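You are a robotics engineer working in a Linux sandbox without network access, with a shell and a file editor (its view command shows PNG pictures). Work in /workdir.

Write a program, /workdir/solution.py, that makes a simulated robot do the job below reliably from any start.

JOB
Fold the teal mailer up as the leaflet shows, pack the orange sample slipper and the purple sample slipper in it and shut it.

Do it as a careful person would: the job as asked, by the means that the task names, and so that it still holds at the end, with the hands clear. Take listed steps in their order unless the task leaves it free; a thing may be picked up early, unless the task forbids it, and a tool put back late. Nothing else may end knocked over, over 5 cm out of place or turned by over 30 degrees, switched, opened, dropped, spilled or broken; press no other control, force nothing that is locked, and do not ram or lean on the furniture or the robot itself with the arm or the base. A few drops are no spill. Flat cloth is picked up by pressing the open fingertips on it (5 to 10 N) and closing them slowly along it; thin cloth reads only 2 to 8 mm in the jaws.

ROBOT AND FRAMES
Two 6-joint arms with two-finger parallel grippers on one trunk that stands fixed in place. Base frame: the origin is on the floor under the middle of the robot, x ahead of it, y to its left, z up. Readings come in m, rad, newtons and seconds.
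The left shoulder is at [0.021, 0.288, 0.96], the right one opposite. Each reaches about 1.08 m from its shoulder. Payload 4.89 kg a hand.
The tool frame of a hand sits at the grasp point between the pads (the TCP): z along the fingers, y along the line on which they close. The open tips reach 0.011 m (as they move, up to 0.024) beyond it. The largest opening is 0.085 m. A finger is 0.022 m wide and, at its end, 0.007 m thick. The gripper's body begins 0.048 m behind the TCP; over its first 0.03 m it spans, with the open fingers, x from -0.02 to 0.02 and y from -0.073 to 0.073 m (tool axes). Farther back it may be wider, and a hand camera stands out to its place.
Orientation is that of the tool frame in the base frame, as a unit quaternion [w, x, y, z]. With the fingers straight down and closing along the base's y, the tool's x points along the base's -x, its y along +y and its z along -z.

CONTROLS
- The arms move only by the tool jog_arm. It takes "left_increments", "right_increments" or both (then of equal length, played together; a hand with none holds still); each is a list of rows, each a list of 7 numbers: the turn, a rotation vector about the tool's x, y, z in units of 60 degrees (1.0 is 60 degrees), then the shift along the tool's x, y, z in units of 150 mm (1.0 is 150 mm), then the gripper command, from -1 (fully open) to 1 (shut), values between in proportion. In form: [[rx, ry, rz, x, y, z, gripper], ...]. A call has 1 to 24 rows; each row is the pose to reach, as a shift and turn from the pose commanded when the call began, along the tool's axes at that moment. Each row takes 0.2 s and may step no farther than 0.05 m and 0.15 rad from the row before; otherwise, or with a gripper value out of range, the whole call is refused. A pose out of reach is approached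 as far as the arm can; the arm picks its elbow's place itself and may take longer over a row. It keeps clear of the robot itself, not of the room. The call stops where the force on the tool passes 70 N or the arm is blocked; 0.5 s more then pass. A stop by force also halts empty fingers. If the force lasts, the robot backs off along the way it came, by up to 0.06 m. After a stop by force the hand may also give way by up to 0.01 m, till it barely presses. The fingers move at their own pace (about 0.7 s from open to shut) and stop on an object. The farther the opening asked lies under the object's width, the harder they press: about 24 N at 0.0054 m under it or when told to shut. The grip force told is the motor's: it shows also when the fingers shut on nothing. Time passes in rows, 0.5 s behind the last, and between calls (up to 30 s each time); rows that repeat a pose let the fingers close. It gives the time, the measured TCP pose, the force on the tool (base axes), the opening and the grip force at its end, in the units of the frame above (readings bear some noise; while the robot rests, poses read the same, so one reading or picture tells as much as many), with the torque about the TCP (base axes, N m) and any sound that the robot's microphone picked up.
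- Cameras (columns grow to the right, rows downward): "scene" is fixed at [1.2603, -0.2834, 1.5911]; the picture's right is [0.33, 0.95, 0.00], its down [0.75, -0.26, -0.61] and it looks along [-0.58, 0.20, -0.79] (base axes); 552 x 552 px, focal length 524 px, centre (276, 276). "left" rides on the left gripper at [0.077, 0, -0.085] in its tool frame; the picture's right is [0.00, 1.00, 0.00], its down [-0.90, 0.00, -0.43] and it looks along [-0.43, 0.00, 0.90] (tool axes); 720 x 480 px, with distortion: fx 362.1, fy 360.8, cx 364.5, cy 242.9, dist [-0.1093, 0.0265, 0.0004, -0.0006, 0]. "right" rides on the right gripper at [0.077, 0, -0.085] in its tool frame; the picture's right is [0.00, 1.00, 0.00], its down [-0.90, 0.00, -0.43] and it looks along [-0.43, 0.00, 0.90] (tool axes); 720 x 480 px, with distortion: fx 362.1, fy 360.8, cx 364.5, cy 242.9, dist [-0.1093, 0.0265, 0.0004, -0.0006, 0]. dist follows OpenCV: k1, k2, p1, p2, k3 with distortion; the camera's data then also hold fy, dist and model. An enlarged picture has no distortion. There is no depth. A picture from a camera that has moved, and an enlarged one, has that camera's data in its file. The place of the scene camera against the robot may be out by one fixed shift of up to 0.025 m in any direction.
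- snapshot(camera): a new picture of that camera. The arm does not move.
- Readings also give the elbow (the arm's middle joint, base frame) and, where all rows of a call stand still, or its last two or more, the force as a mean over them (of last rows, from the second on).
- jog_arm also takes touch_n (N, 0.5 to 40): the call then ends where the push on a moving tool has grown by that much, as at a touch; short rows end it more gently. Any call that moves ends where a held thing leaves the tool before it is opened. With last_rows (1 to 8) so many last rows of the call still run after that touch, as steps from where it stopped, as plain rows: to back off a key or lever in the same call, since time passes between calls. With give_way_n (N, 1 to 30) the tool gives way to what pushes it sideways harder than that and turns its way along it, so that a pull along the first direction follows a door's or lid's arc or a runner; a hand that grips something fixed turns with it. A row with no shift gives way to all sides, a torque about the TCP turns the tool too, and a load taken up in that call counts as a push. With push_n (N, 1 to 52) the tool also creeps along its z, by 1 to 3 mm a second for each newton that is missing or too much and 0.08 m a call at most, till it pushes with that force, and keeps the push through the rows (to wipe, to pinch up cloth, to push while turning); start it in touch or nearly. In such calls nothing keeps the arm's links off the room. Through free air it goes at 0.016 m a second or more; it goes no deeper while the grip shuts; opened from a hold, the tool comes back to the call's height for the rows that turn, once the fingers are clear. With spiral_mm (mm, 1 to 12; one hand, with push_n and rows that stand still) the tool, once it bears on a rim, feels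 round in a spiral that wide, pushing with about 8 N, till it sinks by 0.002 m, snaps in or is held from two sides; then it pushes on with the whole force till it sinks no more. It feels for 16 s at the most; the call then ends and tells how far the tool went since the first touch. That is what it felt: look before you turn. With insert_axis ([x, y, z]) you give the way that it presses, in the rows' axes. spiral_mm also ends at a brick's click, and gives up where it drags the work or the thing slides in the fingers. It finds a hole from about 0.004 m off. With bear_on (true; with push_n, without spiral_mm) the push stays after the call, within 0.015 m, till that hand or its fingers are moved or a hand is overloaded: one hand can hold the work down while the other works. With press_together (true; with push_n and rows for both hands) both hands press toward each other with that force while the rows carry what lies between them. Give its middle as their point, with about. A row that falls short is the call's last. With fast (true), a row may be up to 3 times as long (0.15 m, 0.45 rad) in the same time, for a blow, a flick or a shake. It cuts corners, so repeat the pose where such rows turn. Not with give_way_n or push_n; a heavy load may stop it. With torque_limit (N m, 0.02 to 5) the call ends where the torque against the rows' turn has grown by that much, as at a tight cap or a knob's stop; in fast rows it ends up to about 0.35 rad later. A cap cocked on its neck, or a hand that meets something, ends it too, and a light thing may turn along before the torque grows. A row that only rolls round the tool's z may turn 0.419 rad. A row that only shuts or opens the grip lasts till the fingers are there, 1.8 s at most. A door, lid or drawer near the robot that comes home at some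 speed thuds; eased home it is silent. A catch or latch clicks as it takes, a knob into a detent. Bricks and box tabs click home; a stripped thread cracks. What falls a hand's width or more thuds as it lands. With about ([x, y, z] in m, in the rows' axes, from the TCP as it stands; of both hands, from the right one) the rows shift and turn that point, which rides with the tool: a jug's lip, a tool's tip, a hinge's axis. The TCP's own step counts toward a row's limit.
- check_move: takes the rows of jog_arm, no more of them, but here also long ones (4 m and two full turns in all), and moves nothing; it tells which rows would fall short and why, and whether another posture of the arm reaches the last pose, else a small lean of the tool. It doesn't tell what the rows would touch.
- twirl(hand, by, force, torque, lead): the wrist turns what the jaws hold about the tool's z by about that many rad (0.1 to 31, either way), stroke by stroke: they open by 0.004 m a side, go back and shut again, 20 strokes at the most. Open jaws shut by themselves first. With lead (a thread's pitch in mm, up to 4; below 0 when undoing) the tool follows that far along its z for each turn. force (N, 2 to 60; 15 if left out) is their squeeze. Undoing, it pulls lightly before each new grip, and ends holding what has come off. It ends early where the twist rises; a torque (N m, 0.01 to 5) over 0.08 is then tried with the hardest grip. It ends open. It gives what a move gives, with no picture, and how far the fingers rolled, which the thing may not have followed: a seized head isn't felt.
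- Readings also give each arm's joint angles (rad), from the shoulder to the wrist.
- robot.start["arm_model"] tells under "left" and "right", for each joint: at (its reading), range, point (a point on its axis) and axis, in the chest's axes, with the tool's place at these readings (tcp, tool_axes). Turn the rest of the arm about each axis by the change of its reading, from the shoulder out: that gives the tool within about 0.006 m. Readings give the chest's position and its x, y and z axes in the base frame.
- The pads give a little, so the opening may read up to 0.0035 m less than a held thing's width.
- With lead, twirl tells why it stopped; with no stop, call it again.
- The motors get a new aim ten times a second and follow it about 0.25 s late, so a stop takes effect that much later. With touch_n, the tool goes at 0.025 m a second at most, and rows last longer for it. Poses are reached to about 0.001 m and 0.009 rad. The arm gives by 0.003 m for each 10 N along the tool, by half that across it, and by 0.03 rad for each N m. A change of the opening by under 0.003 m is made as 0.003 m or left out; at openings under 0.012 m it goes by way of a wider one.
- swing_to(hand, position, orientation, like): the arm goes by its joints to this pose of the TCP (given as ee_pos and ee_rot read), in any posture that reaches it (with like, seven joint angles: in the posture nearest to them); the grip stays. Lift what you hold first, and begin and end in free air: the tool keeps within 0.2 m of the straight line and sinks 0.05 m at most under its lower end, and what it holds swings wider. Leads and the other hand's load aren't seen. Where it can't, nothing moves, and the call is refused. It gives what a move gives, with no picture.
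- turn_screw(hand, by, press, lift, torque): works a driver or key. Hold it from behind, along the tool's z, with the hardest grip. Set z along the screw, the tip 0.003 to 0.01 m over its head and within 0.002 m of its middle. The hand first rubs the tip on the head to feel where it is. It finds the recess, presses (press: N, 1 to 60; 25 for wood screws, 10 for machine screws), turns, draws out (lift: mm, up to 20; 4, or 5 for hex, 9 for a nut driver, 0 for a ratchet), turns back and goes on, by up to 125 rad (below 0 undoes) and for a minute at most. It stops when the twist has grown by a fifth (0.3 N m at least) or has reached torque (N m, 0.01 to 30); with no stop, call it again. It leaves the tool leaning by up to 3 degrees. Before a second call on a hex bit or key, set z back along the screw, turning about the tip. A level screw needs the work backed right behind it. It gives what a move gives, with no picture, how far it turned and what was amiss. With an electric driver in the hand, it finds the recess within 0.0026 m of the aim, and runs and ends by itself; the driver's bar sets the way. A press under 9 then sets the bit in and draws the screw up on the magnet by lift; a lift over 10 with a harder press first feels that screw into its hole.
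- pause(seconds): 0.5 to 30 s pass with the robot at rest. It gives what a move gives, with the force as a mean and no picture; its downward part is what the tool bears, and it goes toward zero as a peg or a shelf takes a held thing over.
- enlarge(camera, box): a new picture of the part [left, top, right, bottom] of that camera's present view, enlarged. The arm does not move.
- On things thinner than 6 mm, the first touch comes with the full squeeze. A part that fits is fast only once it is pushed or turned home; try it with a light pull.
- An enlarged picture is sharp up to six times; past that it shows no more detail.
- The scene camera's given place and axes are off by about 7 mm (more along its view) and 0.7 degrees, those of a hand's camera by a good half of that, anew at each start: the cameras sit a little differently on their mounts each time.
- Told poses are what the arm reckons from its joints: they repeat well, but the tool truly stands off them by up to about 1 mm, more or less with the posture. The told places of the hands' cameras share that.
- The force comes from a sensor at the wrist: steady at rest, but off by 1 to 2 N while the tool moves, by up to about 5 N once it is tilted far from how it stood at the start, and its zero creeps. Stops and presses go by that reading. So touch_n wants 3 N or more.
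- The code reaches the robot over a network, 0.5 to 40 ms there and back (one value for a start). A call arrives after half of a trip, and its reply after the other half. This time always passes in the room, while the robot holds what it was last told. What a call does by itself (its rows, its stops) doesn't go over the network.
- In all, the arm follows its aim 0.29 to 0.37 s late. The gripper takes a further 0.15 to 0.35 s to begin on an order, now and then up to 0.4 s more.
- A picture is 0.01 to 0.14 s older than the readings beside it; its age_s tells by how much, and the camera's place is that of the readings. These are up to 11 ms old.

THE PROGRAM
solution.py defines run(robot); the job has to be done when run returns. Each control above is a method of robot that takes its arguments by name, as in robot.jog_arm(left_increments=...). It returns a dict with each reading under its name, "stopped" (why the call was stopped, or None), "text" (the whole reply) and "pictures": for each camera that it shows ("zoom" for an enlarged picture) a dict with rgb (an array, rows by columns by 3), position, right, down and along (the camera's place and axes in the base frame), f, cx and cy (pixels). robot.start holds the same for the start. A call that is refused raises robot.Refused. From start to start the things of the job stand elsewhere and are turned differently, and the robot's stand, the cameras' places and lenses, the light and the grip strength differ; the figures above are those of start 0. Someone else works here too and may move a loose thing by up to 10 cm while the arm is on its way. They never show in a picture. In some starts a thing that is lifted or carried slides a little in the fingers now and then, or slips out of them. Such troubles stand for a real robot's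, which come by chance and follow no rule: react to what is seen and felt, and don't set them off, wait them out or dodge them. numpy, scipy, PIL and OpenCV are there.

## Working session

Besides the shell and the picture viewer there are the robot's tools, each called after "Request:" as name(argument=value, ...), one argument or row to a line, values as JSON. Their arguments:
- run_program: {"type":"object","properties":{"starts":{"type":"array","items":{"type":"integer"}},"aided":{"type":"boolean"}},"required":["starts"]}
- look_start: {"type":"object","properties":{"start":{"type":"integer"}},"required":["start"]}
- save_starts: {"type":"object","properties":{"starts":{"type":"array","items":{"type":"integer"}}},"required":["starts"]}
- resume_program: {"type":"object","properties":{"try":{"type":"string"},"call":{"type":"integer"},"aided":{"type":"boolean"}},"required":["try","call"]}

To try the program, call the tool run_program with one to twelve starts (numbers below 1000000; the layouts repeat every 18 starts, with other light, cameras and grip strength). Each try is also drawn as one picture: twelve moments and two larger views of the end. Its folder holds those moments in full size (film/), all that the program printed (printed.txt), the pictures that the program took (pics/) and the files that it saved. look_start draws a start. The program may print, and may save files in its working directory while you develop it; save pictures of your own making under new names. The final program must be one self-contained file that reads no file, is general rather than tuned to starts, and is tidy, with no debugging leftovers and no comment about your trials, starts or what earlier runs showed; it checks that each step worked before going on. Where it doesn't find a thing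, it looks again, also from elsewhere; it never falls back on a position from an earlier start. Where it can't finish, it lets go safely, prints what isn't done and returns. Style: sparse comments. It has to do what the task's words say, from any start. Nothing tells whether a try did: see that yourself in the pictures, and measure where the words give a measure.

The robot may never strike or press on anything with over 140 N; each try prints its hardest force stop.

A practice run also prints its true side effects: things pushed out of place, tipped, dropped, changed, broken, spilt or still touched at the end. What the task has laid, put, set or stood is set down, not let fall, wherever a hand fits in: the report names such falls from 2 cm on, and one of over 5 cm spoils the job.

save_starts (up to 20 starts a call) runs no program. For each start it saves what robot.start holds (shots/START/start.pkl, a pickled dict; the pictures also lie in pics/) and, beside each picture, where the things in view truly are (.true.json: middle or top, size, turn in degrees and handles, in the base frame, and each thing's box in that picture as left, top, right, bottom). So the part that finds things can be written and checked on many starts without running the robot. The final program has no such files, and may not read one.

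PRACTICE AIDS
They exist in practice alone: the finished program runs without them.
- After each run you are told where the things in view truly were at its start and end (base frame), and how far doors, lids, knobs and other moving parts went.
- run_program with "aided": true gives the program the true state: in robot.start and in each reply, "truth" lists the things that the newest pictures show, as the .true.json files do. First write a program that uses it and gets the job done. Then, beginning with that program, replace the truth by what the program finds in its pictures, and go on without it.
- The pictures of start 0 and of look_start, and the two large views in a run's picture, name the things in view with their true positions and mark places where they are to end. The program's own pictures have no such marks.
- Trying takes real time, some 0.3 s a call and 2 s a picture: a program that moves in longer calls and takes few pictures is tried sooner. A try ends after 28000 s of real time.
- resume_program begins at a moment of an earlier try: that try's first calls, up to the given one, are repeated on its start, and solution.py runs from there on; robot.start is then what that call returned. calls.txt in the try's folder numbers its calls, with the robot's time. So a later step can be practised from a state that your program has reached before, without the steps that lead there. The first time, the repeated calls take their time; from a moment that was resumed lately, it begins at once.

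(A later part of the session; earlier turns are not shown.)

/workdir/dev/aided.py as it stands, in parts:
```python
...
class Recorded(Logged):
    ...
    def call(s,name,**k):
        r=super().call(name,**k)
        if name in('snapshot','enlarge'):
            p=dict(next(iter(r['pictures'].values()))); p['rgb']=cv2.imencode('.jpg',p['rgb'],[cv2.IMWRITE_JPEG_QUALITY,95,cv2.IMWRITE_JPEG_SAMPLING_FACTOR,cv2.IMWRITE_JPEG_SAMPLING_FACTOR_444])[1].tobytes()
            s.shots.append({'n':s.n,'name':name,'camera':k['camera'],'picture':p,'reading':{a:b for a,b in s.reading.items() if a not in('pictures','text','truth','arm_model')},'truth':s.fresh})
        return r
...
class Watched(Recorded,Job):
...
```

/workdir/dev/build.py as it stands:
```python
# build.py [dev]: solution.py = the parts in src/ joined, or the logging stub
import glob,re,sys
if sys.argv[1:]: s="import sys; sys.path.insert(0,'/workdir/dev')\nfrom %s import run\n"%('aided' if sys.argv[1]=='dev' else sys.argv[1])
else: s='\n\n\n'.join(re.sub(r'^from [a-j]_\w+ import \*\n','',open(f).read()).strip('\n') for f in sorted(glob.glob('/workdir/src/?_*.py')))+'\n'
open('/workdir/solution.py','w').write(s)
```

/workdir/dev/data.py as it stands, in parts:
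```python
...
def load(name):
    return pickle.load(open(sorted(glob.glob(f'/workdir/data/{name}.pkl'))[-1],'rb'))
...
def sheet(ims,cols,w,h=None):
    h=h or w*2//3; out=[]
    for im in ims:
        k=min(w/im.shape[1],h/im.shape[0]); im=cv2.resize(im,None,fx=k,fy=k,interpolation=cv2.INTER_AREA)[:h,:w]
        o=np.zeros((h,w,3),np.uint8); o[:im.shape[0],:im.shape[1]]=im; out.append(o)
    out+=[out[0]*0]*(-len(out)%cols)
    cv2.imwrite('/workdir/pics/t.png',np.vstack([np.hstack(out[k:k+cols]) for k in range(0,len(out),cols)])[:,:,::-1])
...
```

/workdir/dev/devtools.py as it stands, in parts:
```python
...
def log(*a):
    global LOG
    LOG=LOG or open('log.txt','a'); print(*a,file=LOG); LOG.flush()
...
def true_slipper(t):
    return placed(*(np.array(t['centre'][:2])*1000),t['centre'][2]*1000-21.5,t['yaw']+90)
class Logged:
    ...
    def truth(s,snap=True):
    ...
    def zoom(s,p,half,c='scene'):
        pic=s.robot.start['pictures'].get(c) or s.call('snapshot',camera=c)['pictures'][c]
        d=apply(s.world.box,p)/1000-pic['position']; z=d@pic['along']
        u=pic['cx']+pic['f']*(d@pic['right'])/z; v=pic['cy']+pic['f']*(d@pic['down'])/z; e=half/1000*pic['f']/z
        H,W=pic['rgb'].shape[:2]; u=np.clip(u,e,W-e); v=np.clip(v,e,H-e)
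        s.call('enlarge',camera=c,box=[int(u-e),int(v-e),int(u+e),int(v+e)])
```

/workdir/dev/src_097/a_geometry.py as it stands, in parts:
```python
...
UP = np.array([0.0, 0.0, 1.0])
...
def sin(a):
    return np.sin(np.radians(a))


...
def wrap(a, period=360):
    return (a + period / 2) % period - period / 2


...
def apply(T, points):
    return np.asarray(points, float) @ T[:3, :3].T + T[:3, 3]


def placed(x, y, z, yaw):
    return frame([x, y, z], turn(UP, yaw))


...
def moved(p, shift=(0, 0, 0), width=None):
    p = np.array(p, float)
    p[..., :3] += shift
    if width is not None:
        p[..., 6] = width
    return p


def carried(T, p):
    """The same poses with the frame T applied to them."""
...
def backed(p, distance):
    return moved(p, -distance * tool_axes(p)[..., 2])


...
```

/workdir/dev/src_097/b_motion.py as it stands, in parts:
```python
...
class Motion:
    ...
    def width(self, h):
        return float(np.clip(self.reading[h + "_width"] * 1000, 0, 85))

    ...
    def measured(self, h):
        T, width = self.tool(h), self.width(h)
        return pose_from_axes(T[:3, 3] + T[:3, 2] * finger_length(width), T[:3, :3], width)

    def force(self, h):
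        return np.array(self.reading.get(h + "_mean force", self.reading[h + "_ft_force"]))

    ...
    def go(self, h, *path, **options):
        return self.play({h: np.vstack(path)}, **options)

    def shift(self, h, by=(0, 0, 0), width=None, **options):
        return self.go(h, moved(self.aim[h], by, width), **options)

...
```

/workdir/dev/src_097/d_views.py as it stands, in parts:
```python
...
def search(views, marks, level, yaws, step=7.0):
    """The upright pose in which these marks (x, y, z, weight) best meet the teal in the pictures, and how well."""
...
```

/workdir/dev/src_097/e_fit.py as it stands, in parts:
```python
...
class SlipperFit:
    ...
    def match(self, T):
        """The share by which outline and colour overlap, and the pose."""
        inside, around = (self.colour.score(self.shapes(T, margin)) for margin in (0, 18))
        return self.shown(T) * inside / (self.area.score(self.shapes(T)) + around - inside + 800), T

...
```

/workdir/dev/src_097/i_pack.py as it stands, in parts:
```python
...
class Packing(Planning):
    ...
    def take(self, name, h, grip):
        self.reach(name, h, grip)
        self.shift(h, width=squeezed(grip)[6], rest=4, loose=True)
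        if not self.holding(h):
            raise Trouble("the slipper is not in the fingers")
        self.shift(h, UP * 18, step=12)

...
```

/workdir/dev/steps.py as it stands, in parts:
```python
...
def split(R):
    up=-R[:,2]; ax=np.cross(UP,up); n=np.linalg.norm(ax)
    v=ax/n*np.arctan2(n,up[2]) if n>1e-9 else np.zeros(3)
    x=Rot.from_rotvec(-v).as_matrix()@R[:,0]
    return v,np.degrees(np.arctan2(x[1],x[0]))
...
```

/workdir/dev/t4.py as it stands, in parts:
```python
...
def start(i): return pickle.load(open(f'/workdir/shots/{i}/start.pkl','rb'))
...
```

```bash
cd /workdir && cat dev/devtools.py; ls runs/096_start236; grep -n "" runs/096_start236/log.txt | sed -n '/packing/,$p' | head -70 | cut -c1-250
```

```text
import sys,inspect; import os; sys.path.insert(0,os.environ.get('SRC','/workdir/src'))
from a_geometry import *
np.set_printoptions(precision=1,suppress=True,linewidth=200)
LOG=None
def log(*a):
    global LOG
    LOG=LOG or open('log.txt','a'); print(*a,file=LOG); LOG.flush()
NAMES={'front wall':('front','F'),'back wall':('back','B'),'lid':('lid','Lid'),'tuck flap':('tuck','Tk')}
for s in ('left','right'):
    for k,v,c in (('front ear','front ear','fe'),('back ear','back ear','be'),('outer wall','wall','O'),('wall top','strip','T'),('inner wall','inner','I'),('lid wing','wing','W')): NAMES[f'{s} {k}']=(f'{s} {v}',s[0]+c)
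def true_box(T):
    A=[];C=[]
    for n,p in (('',(0,0)),(' front wall',(0,-67.6)),(' back wall',(0,67.6)),(' left outer wall',(-100.5,0)),(' right outer wall',(100.5,0))):
        t=T.get('teal mailer'+n)
        if t: A.append(p); C.append(np.array(t['pivot' if n else 'centre'][:2])*1000)
    if not A: return None
    A=np.array(A,float);C=np.array(C); a=A-A.mean(0); c=C-C.mean(0)
    y=T['teal mailer']['yaw'] if 'teal mailer' in T else None
    if len(A)>1:
        y2=np.degrees(np.arctan2((a[:,0]*c[:,1]-a[:,1]*c[:,0]).sum(),(a*c).sum())); y=y2 if y is None else y+np.clip(wrap(y2-y),-0.4,0.4)*(len(A)>2)
    if y is None: return None
    return placed(*(C.mean(0)-turn(UP,y)[:2,:2]@A.mean(0)),739.5,y)
def true_leaflet(t):
    return placed(*(np.array(t['centre'][:2])*1000-96.5*heading(t['yaw']+90)[:2]),739.5,t['yaw'])
def true_slipper(t):
    return placed(*(np.array(t['centre'][:2])*1000),t['centre'][2]*1000-21.5,t['yaw']+90)
class Logged:
    n=0; fresh={}; seen=None
    def note(s,r):
        if s.seen is None: s.seen={}
        s.fresh={t['name']:t for t in r.get('truth',[])}; s.seen.update(s.fresh)
    def angles(s):
        o=' '.join(f"{c}={s.fresh['teal mailer '+k]['now']:.0f}" for k,(v,c) in NAMES.items() if 'teal mailer '+k in s.fresh and abs(s.fresh['teal mailer '+k]['now'])>1.5)
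        m=s.fresh.get('teal mailer')
        if m:
            c=apply(np.linalg.inv(s.world.box),np.array(m['centre'])*1000); dy=wrap(m['yaw']-yaw_of(s.world.box))
            if length(c[:2])>1.2 or abs(dy)>0.9 or m['tilt']: o+=f" | BOX {c} {dy:.1f} tilt {m['tilt']}"
        return o
    def call(s,name,**k):
        r=super().call(name,**k); s.n+=1; s.note(r)
        who=[f.function for f in inspect.stack(0)[1:8] if f.function not in ('play','go','shift','call','run','<module>','attempt','_run_code','_run_module_as_main')][:2]
        o=f"#{s.n} {'<'.join(who)} "
        if name=='jog_arm':
            Bi=np.linalg.inv(s.world.box)
            for h in HANDS:
                f=Bi[:3,:3]@s.force(h)
                if h+'_increments' in k: o+=f"{h[0].upper()}{apply(Bi,s.measured(h)[:3])} f{f} w{s.width(h):.0f} "+(f"g{s.reading[h+'_grasp_force']:.0f} " if s.holding(h) and s.width(h)>25 else '')
                elif length(f)>4: o+=f"({h[0]} f{f.round()}) "
            extra=[l for l in r['text'].split('\n') if not any(l.startswith(p) for p in ("stopped in","stops so far","t:",'left_','right_','chest','left joints allow','right joints allow'))]
            log(o+s.angles(),('STOP '+r['stopped'][:90]) if r['stopped'] else '',*extra)
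        else: log(o+name,k.get('camera',''),s.angles())
        return r
    def truth(s,snap=True):
        if snap: s.call('snapshot',camera='scene')
        W=s.world; B=true_box(s.fresh)
        if B is not None: W.box=B
        for k,(v,c) in NAMES.items():
            if 'teal mailer '+k in s.seen: W.folds[v]=s.seen['teal mailer '+k]['now']
        if 'mailer leaflet' in s.seen: W.leaflet=true_leaflet(s.seen['mailer leaflet'])
        for c in ('orange','purple'):
            if c+' sample slipper' in s.seen: W.slippers[c]=true_slipper(s.seen[c+' sample slipper'])
        log('truth',W.box[:2,3],round(yaw_of(W.box),1))
    def zoom(s,p,half,c='scene'):
        pic=s.robot.start['pictures'].get(c) or s.call('snapshot',camera=c)['pictures'][c]
        d=apply(s.world.box,p)/1000-pic['position']; z=d@pic['along']
        u=pic['cx']+pic['f']*(d@pic['right'])/z; v=pic['cy']+pic['f']*(d@pic['down'])/z; e=half/1000*pic['f']/z
        H,W=pic['rgb'].shape[:2]; u=np.clip(u,e,W-e); v=np.clip(v,e,H-e)
        s.call('enlarge',camera=c,box=[int(u-e),int(v-e),int(u+e),int(v+e)])
calls.txt
film
film.png
log.txt
pics
printed.txt
solution.py
333:STEP packing the slippers at call 298
334:take orange left [31.   0.  20.1  8.  20.  90.  64. ]
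335:#299 travel<travel L[ -57.2 -173.    66.6] f[ 0.7  0.2 -0.4] w64 F=89 B=89 lfe=90 lbe=90 lO=90 lT=92 lI=87 rfe=90 rO=90 rT=91 rI=89 
336:#300 view<views snapshot left F=89 B=89 lfe=90 lbe=90 lO=90 lT=92 lI=87 rfe=90 rO=90 rT=91 rI=89
337:#301 view<views snapshot right F=89 B=89 lfe=90 lbe=90 lO=90 lT=92 lI=87 rfe=90 rO=90 rT=91 rI=89
338:#302 view<views enlarge scene F=89 B=89 lfe=90 lbe=90 lO=90 lT=92 lI=87 rfe=90 rO=90 rT=91 rI=89
339:#303 reach<take L[ -57.4 -160.4   32. ] f[ 0.8 -0.3 -0.3] w64 F=89 B=89 lfe=90 lbe=90 lO=90 lT=92 lI=87 rfe=90 rO=90 rT=91 rI=89 
340:#304 reach<take L[ -57.6 -156.2   21.5] f[0.8 0.3 1.3] w64 F=89 B=89 lfe=90 lbe=90 lO=90 lT=92 lI=87 rfe=90 rbe=90 rO=90 rT=91 rI=89 
341:#305 take<take L[ -57.8 -156.6   21.2] f[-0.8 -1.1  2.3] w35 F=89 B=89 lfe=90 lbe=90 lO=90 lT=92 lI=87 rfe=90 rbe=90 rO=90 rT=91 rI=89 
342:   MOVED orange sample slipper [349.  26. 762.  16.] -> [350.  27. 779.  17.] tilt 2
343:#306 take<take L[ -57.3 -156.    38.7] f[ 0.7 -0.2 -1.1] w36 F=89 B=89 lfe=90 lbe=90 lO=90 lT=92 lI=87 rfe=90 rO=90 rT=91 rI=89 
344:take20 (496,4,740.3,-89) err [0.1 1.1] 0.0 F:89 B:90 lfe:89 lbe:88 lO:91 lT:90 lI:90/87 rfe:91 rbe:91 rO:90 rT:90 rI:90
345:   MOVED orange sample slipper [350.  27. 779.  17.] -> [351.  33. 761.  16.] tilt 0
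346:#307 move_slipper<pack L[ -55.4 -153.8   39.9] f[ 0.1 -0.9  0.5] w31 F=89 B=89 lfe=90 lbe=90 lO=90 lT=92 lI=87 rfe=90 rO=90 rT=91 rI=89 STOP stopped in row 2 (left hand): the held thing left the tool; the commanded pose is now the 
347:TROUBLE packing the slippers Trouble('a move was stopped (stopped in row 2 (left hand): the held thing left the tool; the commanded pose is now the measured one)') pack move_slipper go play
348:#308 come_free L[ -55.1 -153.8   39.7] f[ 0.4 -0.2 -0.2] w53 F=89 B=89 lfe=90 lbe=90 lO=90 lT=92 lI=87 rfe=90 rO=90 rT=91 rI=89 
349:#309 come_free<step L[ -55.4 -163.2   67.2] f[ 0.4 -0.1 -1.1] w53 F=89 B=89 lfe=90 lbe=90 lO=90 lT=92 lI=87 rfe=90 rO=90 rT=91 rI=89 
350:#310 travel<travel L[-160.   -79.8  371. ] f[ 1.2 -1.6  0.2] w83 lfe=90 lO=90 lT=92 lI=87 rfe=90 rO=90 rT=91 rI=89 
351:#311 view<views snapshot left lfe=90 lO=90 lT=92 lI=87 rfe=90 rO=90 rT=91 rI=89
352:#312 view<views snapshot right lfe=90 lO=90 lT=92 lI=87 rfe=90 rO=90 rT=91 rI=89
353:#313 view<views enlarge scene lfe=90 lO=90 lT=92 lI=87 rfe=90 rO=90 rT=91 rI=89
354:LOOK21 (496,4,740.3,-89) err [0.1 1.2] -0.0 sup 0.94/672 F:90 B:90 lfe:89 lbe:88 lO:90 lT:90 lI:90/87 rfe:91 rbe:91 rO:90 rT:90 rI:90
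355:STEP packing the slippers at call 313
356:take orange left [31.   0.  20.1  8.  20.  90.  64. ]
357:#314 travel<travel L[ -60.2 -169.7   66.6] f[ 0.4 -0.3 -0.1] w64 F=89 B=89 lfe=90 lbe=90 lO=90 lT=92 lI=87 rfe=90 rO=90 rT=91 rI=89 
358:#315 view<views snapshot left F=89 B=89 lfe=90 lbe=90 lO=90 lT=92 lI=87 rfe=90 rO=90 rT=91 rI=89
359:#316 view<views snapshot right F=89 B=89 lfe=90 lbe=90 lO=90 lT=92 lI=87 rfe=90 rO=90 rT=91 rI=89
360:#317 view<views enlarge scene F=89 B=89 lfe=90 lbe=90 lO=90 lT=92 lI=87 rfe=90 rO=90 rT=91 rI=89
361:#318 reach<take L[ -60.3 -156.2   31.2] f[ 0.7 -0.4 -0.5] w64 F=89 B=89 lfe=90 lbe=90 lO=90 lT=92 lI=87 rfe=90 rO=90 rT=91 rI=89 
362:#319 reach<take L[ -60.  -152.9   20.9] f[ 0.6 -1.   2.7] w65 F=89 B=89 lfe=90 lbe=90 lO=90 lT=92 lI=87 rfe=90 rbe=90 rO=90 rT=91 rI=89 
363:#320 take<take L[ -61.  -152.5   21.6] f[-0.7 -1.5  3.1] w35 F=89 B=89 lfe=90 lbe=90 lO=90 lT=92 lI=87 rfe=90 rO=90 rT=91 rI=89 
364:   MOVED orange sample slipper [350.  28. 763.  11.] -> [349.  34. 781.   9.] tilt 18
365:#321 take<take L[ -59.4 -152.1   37.8] f[ 0.8 -0.2 -0.8] w31 F=89 B=89 lfe=90 lbe=90 lO=90 lT=92 lI=87 rfe=90 rO=90 rT=91 rI=89 STOP stopped in row 2 (left hand): the held thing left the tool; the commanded pose is now the 
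366:take22 (496,4,740.3,-89) err [0.1 1.3] -0.0 F:90 B:90 lfe:89 lbe:88 lO:90 lT:90 lI:90/87 rfe:91 rbe:91 rO:90 rT:90 rI:90
367:TROUBLE packing the slippers Trouble('a move was stopped (stopped in row 2 (left hand): the held thing left the tool; the commanded pose is now the measured one)') pack move_slipper take take shift go play
368:   MOVED orange sample slipper [349.  34. 781.   9.] -> [349.  36. 761.   7.] tilt 0
369:#322 come_free L[ -59.1 -152.    37.9] f[ 0.6 -0.4 -0.5] w53 F=89 B=89 lfe=90 lbe=90 lO=90 lT=92 lI=87 rfe=90 rO=90 rT=91 rI=89 
370:#323 come_free<step L[ -60.6 -161.4   65.1] f[ 0.5 -0.4 -0.6] w53 F=89 B=89 lfe=90 lbe=90 lO=90 lT=92 lI=87 rfe=90 rO=90 rT=91 rI=89 
371:#324 travel<travel L[-160.3  -80.7  371.1] f[ 1.  -1.4  0.3] w85 lfe=90 lO=90 lT=92 lI=87 rfe=90 rO=90 rT=91 rI=89 
372:#325 view<views snapshot left lfe=90 lO=90 lT=92 lI=87 rfe=90 rO=90 rT=91 rI=89
373:#326 view<views snapshot right lfe=90 lO=90 lT=92 lI=87 rfe=90 rO=90 rT=91 rI=89
374:#327 view<views enlarge scene lfe=90 lO=90 lT=92 lI=87 rfe=90 rO=90 rT=91 rI=89
375:LOOK23 (496,3,740.3,-89) err [0.2 1.1] 0.0 sup 0.93/675 F:89 B:90 lfe:89 lbe:88 lO:90 lT:90 lI:90/87 rfe:91 rbe:91 rO:90 rT:90 rI:90
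376:STEP packing the slippers at call 327
377:take orange left [31.   0.  20.1  8.  20.  90.  64. ]
378:#328 travel<travel L[ -69.4 -166.4   67.1] f[ 0.7 -0.4  0. ] w66 F=89 B=89 lfe=90 lbe=90 lO=90 lT=92 lI=87 rfe=90 rO=90 rT=91 rI=89 
379:#329 view<views snapshot left F=89 B=89 lfe=90 lbe=90 lO=90 lT=92 lI=87 rfe=90 rO=90 rT=91 rI=89
380:#330 view<views snapshot right F=89 B=89 lfe=90 lbe=90 lO=90 lT=92 lI=87 rfe=90 rO=90 rT=91 rI=89
381:#331 view<views enlarge scene F=89 B=89 lfe=90 lbe=90 lO=90 lT=92 lI=87 rfe=90 rO=90 rT=91 rI=89
382:#332 reach<take L[ -66.1 -153.6   31.8] f[ 0.4 -0.3 -0.4] w66 F=89 B=89 lfe=90 lbe=90 lO=90 lT=92 lI=87 rfe=90 rO=90 rT=91 rI=89 
383:#333 reach<take L[ -64.7 -149.2   20.8] f[ 0.7 -0.2  3.5] w63 F=89 B=89 lfe=90 lbe=90 lO=90 lT=92 lI=87 rfe=90 rO=90 rT=91 rI=89 
384:#334 take<take L[ -64.6 -149.5   20.8] f[-0.1 -1.1  1.6] w35 F=89 B=89 lfe=90 lbe=90 lO=90 lT=92 lI=87 rfe=90 rO=90 rT=91 rI=89 
385:   MOVED orange sample slipper [347.  32. 762.   2.] -> [347.  32. 780.   2.] tilt 2
386:#335 take<take L[ -64.8 -149.2   38.1] f[ 0.8 -0.7 -0.7] w35 g13 F=89 B=89 lfe=90 lbe=90 lO=90 lT=92 lI=87 rfe=90 rO=90 rT=91 rI=89 
387:take24 (496,3,740.3,-89) err [0.2 1.2] 0.0 F:89 B:90 lfe:89 lbe:88 lO:90 lT:90 lI:90/87 rfe:91 rbe:91 rO:90 rT:90 rI:90
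388:   MOVED orange sample slipper [347.  32. 780.   2.] -> [364.  -2. 782.  -4.] tilt 2
389:#336 move_slipper<pack L[ -30.7 -129.5   40.8] f[ 0.6 -0.5 -0.9] w35 g13 F=89 B=89 lfe=90 lbe=90 lO=90 lT=92 lI=87 rfe=90 rO=90 rT=91 rI=89 
390:#337 view<views snapshot left F=89 B=89 lfe=90 lbe=90 lO=90 lT=92 lI=87 rfe=90 rO=90 rT=91 rI=89
391:#338 view<views snapshot right F=89 B=89 lfe=90 lbe=90 lO=90 lT=92 lI=87 rfe=90 rO=90 rT=91 rI=89
392:#339 view<views enlarge scene F=89 B=89 lfe=90 lbe=90 lO=90 lT=92 lI=87 rfe=90 rO=90 rT=91 rI=89
393:confirm25 sup 0.87/474 apart 1.7 true 1.5
394:   MOVED orange sample slipper [364.  -2. 782.  -4.] -> [385. -69. 761. -13.] tilt 0
395:#340 move_slipper<pack L[-31.  -27.2 102.3] f[ 0.4 -0.4 -0.2] w31 F=89 B=89 lfe=90 lbe=90 lO=90 lT=92 lI=87 rfe=90 rT=91 STOP stopped in row 7 (left hand): the held thing left the tool; the commanded pose is now the 
396:TROUBLE packing the slippers Trouble('a move was stopped (stopped in row 7 (left hand): the held thing left the tool; the commanded pose is now the measured one)') pack move_slipper go play
397:#341 come_free L[-31.3 -27.5 102.4] f[ 0.7 -1.  -0. ] w53 F=89 B=89 lfe=90 lbe=90 lO=90 lT=92 lI=87 rT=91 rI=89 
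398:#342 come_free<step L[-34.5 -36.2 129.6] f[ 0.4 -0.5 -1. ] w53 F=89 B=89 lfe=90 lbe=90 lO=90 lT=92 lI=87 rfe=90 rT=91 
399:#343 travel<travel L[-159.9  -79.8  371.5] f[ 0.8 -1.5 -0.1] w85 lfe=90 lO=90 lT=92 lI=87 rfe=90 rO=90 rT=91 rI=89 
400:#344 view<views snapshot left lfe=90 lO=90 lT=92 lI=87 rfe=90 rO=90 rT=91 rI=89
401:#345 view<views snapshot right lfe=90 lO=90 lT=92 lI=87 rfe=90 rO=90 rT=91 rI=89
402:#346 view<views enlarge scene lfe=90 lO=90 lT=92 lI=87 rfe=90 rO=90 rT=91 rI=89
```

```bash
cd /workdir && cat dev/grips.py
```

```text
import glob,re,sys
for f in sorted(sum((glob.glob(f'/workdir/runs/0{r}_*/log.txt') for r in sys.argv[1:]),[]),key=lambda f:int(re.search(r'start(\d+)',f)[1])%18):
    s=int(re.search(r'start(\d+)',f)[1]); o=f'L{s%18} {f[14:17]}_{s}:'; on=False
    for l in open(f):
        m=re.match(r'take (\w)\w+ (\w)\w+ \[(.*)\]',l)
        if m: g=[float(x) for x in m[3].split()]; o+=f' {m[1]}{"S" if g[6]>80 else "T" if g[6]>70 else ""}{max(abs(g[4]),abs(g[3])*(g[6]>80)):.0f}'; on=True
        m=re.search(r'^#\d+ take.* w(\d+) g(\d+)',l)
        if m and on: o+=f'g{m[2]}'; on=False
        if l.startswith('TROUBLE') and 'slipper' in l: o+='!SLIP'+re.search(r'row (\d+)',l)[1] if 'left the tool' in l else '!moved' if 'moved' in l else '!drop' if 'purpose' in l else '!'
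    print(o[:200])
```

```bash
cd /workdir && cat > dev/s_262.py <<'EOF'
from aided import *
def run(robot):
    b=Watched(robot); b.truth(); h='left'; name='orange'; W=b.world
    W.corner=pickle.load(open('/workdir/dev/corners.pkl','rb'))[262%18]; W.box[2,3]=739.5
    t=lambda: b.seen[name+' sample slipper']
    def say():
        p=carried(np.linalg.inv(true_slipper(t())),b.measured(h))
        return f" | w{b.width(h):.1f} g{b.reading[h+'_grasp_force']:.1f} {p[:6].round(1)} t{t()['tilt']} z{t()['centre'][2]*1000:.0f} f{b.force(h).round(1)}"
    print('start',say())
    b.aim[h][6]=64
    def trial(grip,w,first=False):
        o=f'{grip[:5].round(1)} a{w}'
        if not first:
            T=true_slipper(t()); T[2,3]=739.5; g=carried(T,grip)
            b.go(h,backed(g,40),backed(g,12),step=12); b.go(h,g,step=6,touch_n=12); o+=say()
        try:
            b.shift(h,width=w,rest=4,loose=True); o+=say()
            if first: b.call('snapshot',camera='left'); b.zoom(apply(np.linalg.inv(W.box),b.aim[h][:3]),90)
            b.shift(h,UP*18,step=12); o+=say()
            b.shift(h,UP*4,step=1); o+=say()
            b.shift(h,-UP*22,step=6,touch_n=4,loose=True)
        except Trouble: o+=' LOST'+say()
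        b.shift(h,width=52,rest=3,loose=True); b.go(h,backed(b.aim[h],40),step=20,loose=True); print(o)
    S=lambda x,y,z,p,l: np.r_[x,y,z+9*abs(sin(l)),p,l,90,64]
    trial(S(31,0,17,8,20),32,True)
    for g,w in ((S(31,0,17,8,20),32),(S(31,0,17,8,20),35),(S(31,0,15,8,20),32),(S(31,0,19,8,20),32),(S(31,0,21,8,20),32),(S(31,0,17,8,20),32)):
        trial(g,w)
EOF
python3 dev/build.py s_262
```

```text
(no output)
```

Request:
resume_program(
  try="097_start262",
  call=318,
  aided=true,
)

```text
start 262: the program ran to its end; ended at 604 s after 49 calls; force stops 0; side effects: none; picture: runs/101_start262/film.png
truly, at the start (base frame, m): teal mailer middle [0.674, -0.112, 0.741], turned -89.0 degrees; orange sample slipper middle [0.34, 0.062, 0.761], turned 6.0 degrees; teal mailer inside top [0.678, -0.112, 0.743], turned -89.0 degrees; purple sample slipper middle [0.9, -0.351, 0.761], turned -177.0 degrees; teal mailer right inner wall middle [0.679, -0.316, 0.741], turned to 0.0 degrees (shut 90.0, open 0.0); teal mailer right wall top middle [0.678, -0.281, 0.741], turned to 0.0 degrees (shut 90.0, open 0.0); teal mailer left front ear middle [0.573, 0.014, 0.741], turned to -0.0 degrees (shut 90.0, open 0.0); teal mailer right front ear middle [0.578, -0.242, 0.741], turned to -0.0 degrees (shut 90.0, open 0.0); teal mailer left inner wall middle [0.67, 0.093, 0.741], turned to 0.0 degrees (shut 90.0, open 0.0); teal mailer left wall top middle [0.671, 0.058, 0.741], turned to 0.0 degrees (shut 90.0, open 0.0); teal mailer right outer wall middle [0.677, -0.245, 0.741], turned to 0.0 degrees (shut 90.0, open 0.0); teal mailer left outer wall middle [0.672, 0.022, 0.741], turned to 0.0 degrees (shut 90.0, open 0.0); teal mailer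 right back ear middle [0.776, -0.238, 0.741], turned to 0.0 degrees (shut 90.0, open 0.0); teal mailer front wall middle [0.575, -0.114, 0.741], turned to 0.0 degrees (shut 90.0, open 0.0); teal mailer left back ear middle [0.77, 0.018, 0.741], turned to 0.0 degrees (shut 90.0, open 0.0); teal mailer right lid wing middle [0.877, -0.222, 0.741], turned to 0.0 degrees (shut 90.0, open 0.0)
truly, at the end (base frame, m): teal mailer middle [0.505, 0.019, 0.741], turned -90.0 degrees; orange sample slipper middle [0.351, 0.101, 0.761], turned -28.0 degrees; teal mailer inside top [0.509, 0.019, 0.743], turned -90.0 degrees; purple sample slipper middle [0.9, -0.351, 0.761], turned -177.0 degrees; teal mailer front wall middle [0.438, 0.019, 0.774], turned to 90.5 degrees (shut 90.0, open 0.0); teal mailer left wall top middle [0.506, 0.116, 0.806], turned to 92.0 degrees (shut 90.0, open 0.0); teal mailer left outer wall middle [0.506, 0.12, 0.774], turned to 89.6 degrees (shut 90.0, open 0.0); teal mailer left inner wall middle [0.506, 0.112, 0.774], turned to 87.3 degrees (shut 90.0, open 0.0); teal mailer left back ear middle [0.543, 0.116, 0.773], turned to 89.6 degrees (shut 90.0, open 0.0); teal mailer left lid wing middle [0.575, 0.132, 0.874], turned to 0.2 degrees (shut 90.0, open 0.0); teal mailer lid middle [0.574, 0.018, 0.872], turned to 0.4 degrees (shut 90.0, open 0.0); teal mailer back wall middle [0.573, 0.018, 0.774], turned to 89.3 degrees (shut 90.0, open 0.0); teal mailer tuck flap middle [0.574, 0.018, 0.967], turned to 1.1 degrees (shut 90.0, open 0.0); teal mailer right wall top middle [0.504, -0.079, 0.806], turned to 92.6 degrees (shut 90.0, open 0.0); teal mailer right inner wall middle [0.504, -0.075, 0.774], turned to 86.8 degrees (shut 90.0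, open 0.0); teal mailer right outer wall middle [0.504, -0.082, 0.774], turned to 89.6 degrees (shut 90.0, open 0.0)
truly, parts that move: teal mailer right inner wall turns from 90 (shut) to 0 (open) degrees: 0 at the start, 0 to 107.8 on the way, 86.8 at the end; teal mailer right wall top turns from 90 (shut) to 0 (open) degrees: 0 at the start, 0 to 98.5 on the way, 92.6 at the end; teal mailer left front ear turns from 90 (shut) to 0 (open) degrees: -0 at the start, -78.9 to 168.5 on the way, 89.6 at the end; teal mailer right front ear turns from 90 (shut) to 0 (open) degrees: -0 at the start, -78.9 to 168 on the way, 89.6 at the end; teal mailer left inner wall turns from 90 (shut) to 0 (open) degrees: 0 at the start, 0 to 106.4 on the way, 87.3 at the end; teal mailer left wall top turns from 90 (shut) to 0 (open) degrees: 0 at the start, 0 to 99.4 on the way, 92 at the end; teal mailer right outer wall turns from 90 (shut) to 0 (open) degrees: 0 at the start, 0 to 90.4 on the way, 89.6 at the end; teal mailer left outer wall turns from 90 (shut) to 0 (open) degrees: 0 at the start, -0.1 to 90.4 on the way, 89.6 at the end
start  | w64.8 g1.5 [  31.6    0.5   22.3    8.1   19.6 -270.8] t0 z760 f[-0.6  0.9  5.1]
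[31.   0.  20.1  8.  20. ] a32 | w36.0 g12.2 [  33.8    0.8   20.9    6.4   20.7 -265.5] t1 z762 f[-0.9  0.9  3.4] LOST | w31.7 g0.0 [  24.4    6.6   38.     6.9   20.5 -266.6] t0 z761 f[ 0.4 -0.9 -0.3]
[31.   0.  20.1  8.  20. ] a32 | w64.0 g0.7 [  31.6    0.3   22.7    7.7   19.9 -269.9] t0 z760 f[-1.5  0.2  4.2] | w35.5 g10.7 [  34.2    1.4   21.1    6.    20.9 -265.8] t1 z762 f[-0.1  1.2  2.8] | w35.2 g9.5 [  34.9    1.5   19.2    6.5   20.8 -265.8] t3 z780 f[ 0.2  0.1 -0.6] LOST | w31.7 g0.0 [  27.7    4.1   41.1    5.8   21.  -263.8] t0 z761 f[ 0.1 -0.6 -0.8]
[31.   0.  20.1  8.  20. ] a35 | w64.3 g1.5 [32.9  1.1 21.8  7.6 20.2 90. ] t1 z760 f[-2.2  0.9  4.1] | w37.1 g6.9 [32.5  1.3 18.   6.1 20.4 95. ] t2 z763 f[0.1 0.3 0.4] | w37.1 g6.5 [32.6  1.2 19.   6.1 20.4 95.2] t2 z780 f[ 0.2  0.2 -0.3] | w37.1 g6.2 [32.6  1.5 18.9  6.1 20.4 95.2] t2 z784 f[-0.2  0.1 -0.5]
[31.   0.  18.1  8.  20. ] a32 | w65.6 g2.7 [31.7  1.4 22.4  7.5 20.  90. ] t1 z759 f[-1.   2.3  7.8] | w35.5 g11.2 [33.7  1.5 18.   6.3 20.5 94.3] t2 z762 f[-1.3  1.4  3.8] | w35.2 g10.4 [34.5  1.2 17.5  6.5 20.4 94.3] t2 z780 f[-0.2 -0.5  0.3] | w35.2 g10.3 [34.4  1.1 17.4  6.5 20.4 94.2] t2 z784 f[ 0.4 -0.5 -0.2]
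[31.   0.  22.1  8.  20. ] a32 | w64.3 g0.1 [31.1  0.2 22.1  8.  19.9 89.8] t0 z761 f[-0.1 -0.3  1. ] | w35.5 g11.3 [35.3 -0.4 21.8  5.9 20.9 94.9] t1 z762 f[0.4 0.4 2.1] LOST | w32.0 g0.4 [26.6  2.9 39.8  6.3 20.9 94.9] t0 z761 f[-0.3 -0.9  0.2]
[31.   0.  24.1  8.  20. ] a32 | w64.0 g0.2 [31.4  0.1 24.   8.  20.1 90.1] t0 z761 f[-0.2 -0.7  0.6] | w35.2 g10.7 [26.6  0.4 21.9  6.5 20.7 94. ] t5 z766 f[-1.4 -2.8  5.5] LOST | w31.2 g0.1 [23.3  1.3 42.   6.2 20.9 95.1] t0 z761 f[-0.5 -0.3 -0.4]
[31.   0.  20.1  8.  20. ] a32 | w64.8 g1.1 [31.5  0.2 22.4  7.8 20.1 90. ] t1 z760 f[-0.2  0.6  4. ] | w35.5 g11.9 [33.6  0.4 20.4  6.1 20.6 94.1] t1 z762 f[0.2 2.  2.9] LOST | w31.7 g0.1 [27.9  1.1 17.8  5.3 20.8 97.1] t19 z781 f[ 0.3 -0.8  0. ]
```

```bash
cd /workdir; ls runs/101_start262/pics | head; cd dev; python3 - <<'EOF'
from data import *
import glob
fs=sorted(glob.glob('/workdir/runs/101_start262/pics/*.png'))
print(fs)
ims=[cv2.imread(f)[:,:,::-1] for f in fs if 'left' in f or 'zoom' in f]
sheet(ims[-2:],2,720,540)
EOF
python3 - <<'EOF'
import glob,re,collections
S=collections.defaultdict(list)
for f in sorted(glob.glob('/workdir/runs/0[5-9]*_start*/log.txt')):
    if int(f[14:17])<56 or int(f[14:17]) in (57,59,60,61,62,63,64,65): continue
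    cur=None
    for l in open(f):
        m=re.match(r'take (\w)\w+ (\w)\w+ \[(.*)\]',l)
        if m:
            g=[float(x) for x in m[3].split()]; cur=[f[14:17]+'_'+re.search(r'start(\d+)',f)[1],'ok',None]
            if 55<g[6]<70: S[int(g[4])].append(cur)
        m=re.search(r'^#\d+ take.* w(\d+) g(\d+)',l)
        if m and cur and cur[2] is None: cur[2]=int(m[2])
        if l.startswith('TROUBLE') and cur and cur[1]=='ok':
            cur[1]=('LIFT' if ' take ' in l else 'CARRY') if 'left the tool' in l else 'other'
        if l.startswith('LOOK'): cur=None
for k in sorted(S): print(k,len(S[k]),[c for c in S[k] if c[1] in('LIFT','CARRY')],'g',sorted(c[2] for c in S[k] if c[2]))
EOF
```

```text
362_scene.json
362_scene.png
364_left.json
364_left.png
365_scene.json
365_scene.png
366_zoom.json
366_zoom.png
['/workdir/runs/101_start262/pics/362_scene.png', '/workdir/runs/101_start262/pics/364_left.png', '/workdir/runs/101_start262/pics/365_scene.png', '/workdir/runs/101_start262/pics/366_zoom.png']
-56 3 [] g [12, 13, 15]
-48 2 [['083_165', 'LIFT', None]] g [9]
-35 1 [] g [11]
-25 2 [['056_36', 'CARRY', 14]] g [14, 14]
-20 20 [['056_36', 'CARRY', 12]] g [9, 10, 10, 11, 11, 12, 12, 12, 12, 12, 12, 12, 13, 13, 14, 14, 14, 14, 15, 17]
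-15 2 [] g [9, 9]
-10 1 [] g [12]
-5 15 [] g [11, 11, 12, 12, 12, 12, 12, 12, 12, 12, 12, 13, 14, 14]
0 70 [['056_33', 'CARRY', 13], ['056_36', 'CARRY', 11], ['070_129', 'CARRY', 11], ['083_199', 'CARRY', 9], ['096_251', 'CARRY', 10]] g [8, 8, 8, 8, 9, 9, 9, 9, 9, 9, 9, 9, 9, 9, 9, 10, 10, 10, 10, 10, 10, 10, 10, 10, 10, 11, 11, 11, 11, 11, 11, 11, 11, 12, 12, 12, 12, 12, 12, 12, 12, 12, 12, 12, 12, 12, 13, 13, 13, 13, 13, 13, 13, 13, 13, 13, 14, 14, 14, 14, 14, 14, 14, 14, 15, 15]
5 1 [] g [13]
10 3 [] g [9, 11, 14]
15 5 [] g [10, 13, 14, 15]
20 14 [['096_236', 'CARRY', None], ['096_236', 'LIFT', None], ['096_236', 'CARRY', 13]] g [9, 10, 11, 11, 12, 12, 12, 12, 13, 13, 13]
25 1 [] g [17]
30 3 [] g [14, 15, 16]
35 1 [] g [10]
48 4 [] g [12, 14, 19]
```

View /workdir/pics/t.png

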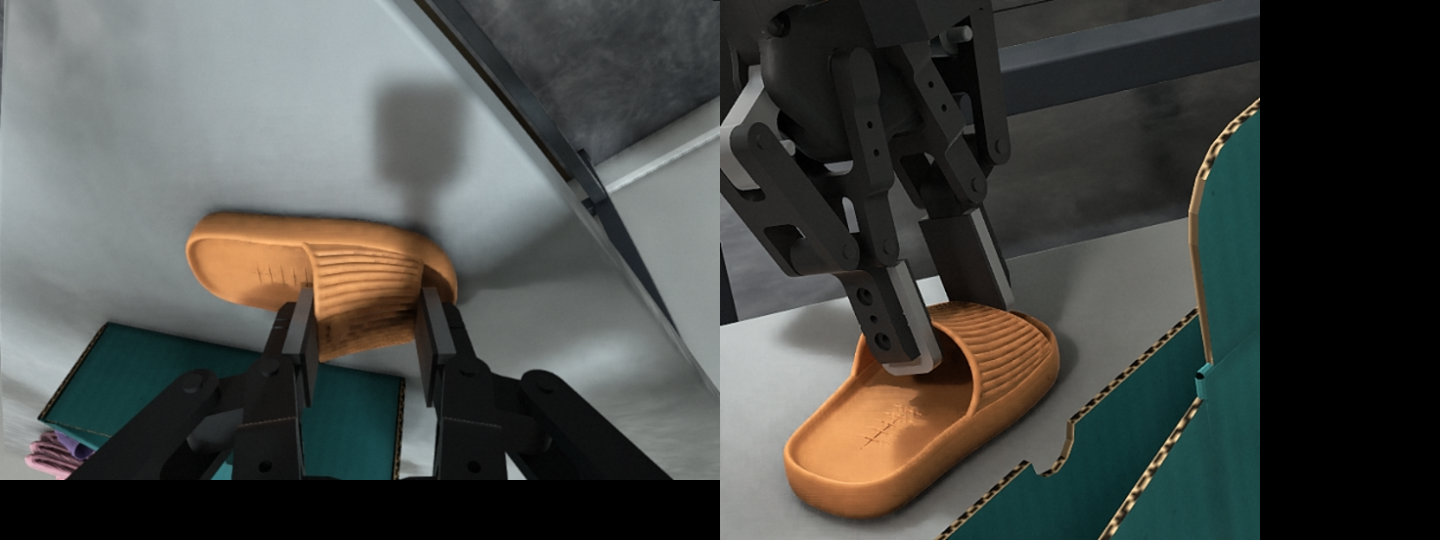

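```bash
cd /workdir && cat > dev/s_262.py <<'EOF'
from aided import *
def run(robot):
    b=Watched(robot); b.truth(); h='left'; name='orange'; W=b.world
    W.corner=pickle.load(open('/workdir/dev/corners.pkl','rb'))[262%18]; W.box[2,3]=739.5
    t=lambda: b.seen[name+' sample slipper']
    home=true_slipper(t()); home[2,3]=739.5
    def say(f=False):
        p=carried(np.linalg.inv(true_slipper(t())),b.measured(h))
        return f" | w{b.width(h):.1f} g{b.reading[h+'_grasp_force']:.1f} {p[0]:.1f},{p[1]:.1f},{p[2]:.1f} y{wrap(p[5]-90):.0f} t{t()['tilt']}"+f*f" fz{b.force(h)[2]:.0f}"
    b.aim[h][6]=64; b.go(h,backed(b.aim[h],30),step=20,loose=True)
    def trial(x,y,z,p,l,yaw,w):
        grip=carried(placed(x,y,0,yaw),np.r_[0,0,z+9*abs(sin(l)),p,l,90,64])
        o=f'x{x} y{y} z{z} p{p} l{l} yaw{yaw} a{w}'
        T=true_slipper(t()); T[2,3]=739.5; g=carried(T,grip)
        b.go(h,backed(g,30),backed(g,12),step=12); b.go(h,g,step=6,touch_n=12); o+=f' fz{b.force(h)[2]:.0f}'
        try:
            b.shift(h,width=w,rest=4,loose=True); o+=say(True)
            b.shift(h,UP*18,step=12); p=carried(home@np.linalg.inv(T),b.aim[h])
            b.go(h,p,moved(p,[0,50,0]),p,moved(p,[0,50,0]),p,step=25,rest=8); o+=say()
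            b.shift(h,-UP*18,step=6,touch_n=4,loose=True)
        except Trouble as e: o+=' LOST'
        b.shift(h,width=52,rest=3,loose=True); b.go(h,backed(b.aim[h],30),step=20,loose=True); print(o)
    for a in ((31,0,17,8,20,0,32),(31,0,15,8,20,0,32),(31,4,17,8,20,0,32),(31,-4,17,8,20,0,32),(31,0,17,8,20,0,35),(31,0,17,8,20,5,32),(31,0,17,8,20,-5,32),(31,0,15,8,20,0,35),
              (31,0,18,12,20,0,32),(31,0,16,4,20,0,32),(31,0,17,8,10,0,32),(31,0,17,8,30,0,32),(31,0,15,8,20,0,29),(31,4,15,8,20,0,29),(31,0,17,8,20,0,37),(31,0,19,8,20,0,35)):
        trial(*a)
EOF
```

```text
(no output)
```

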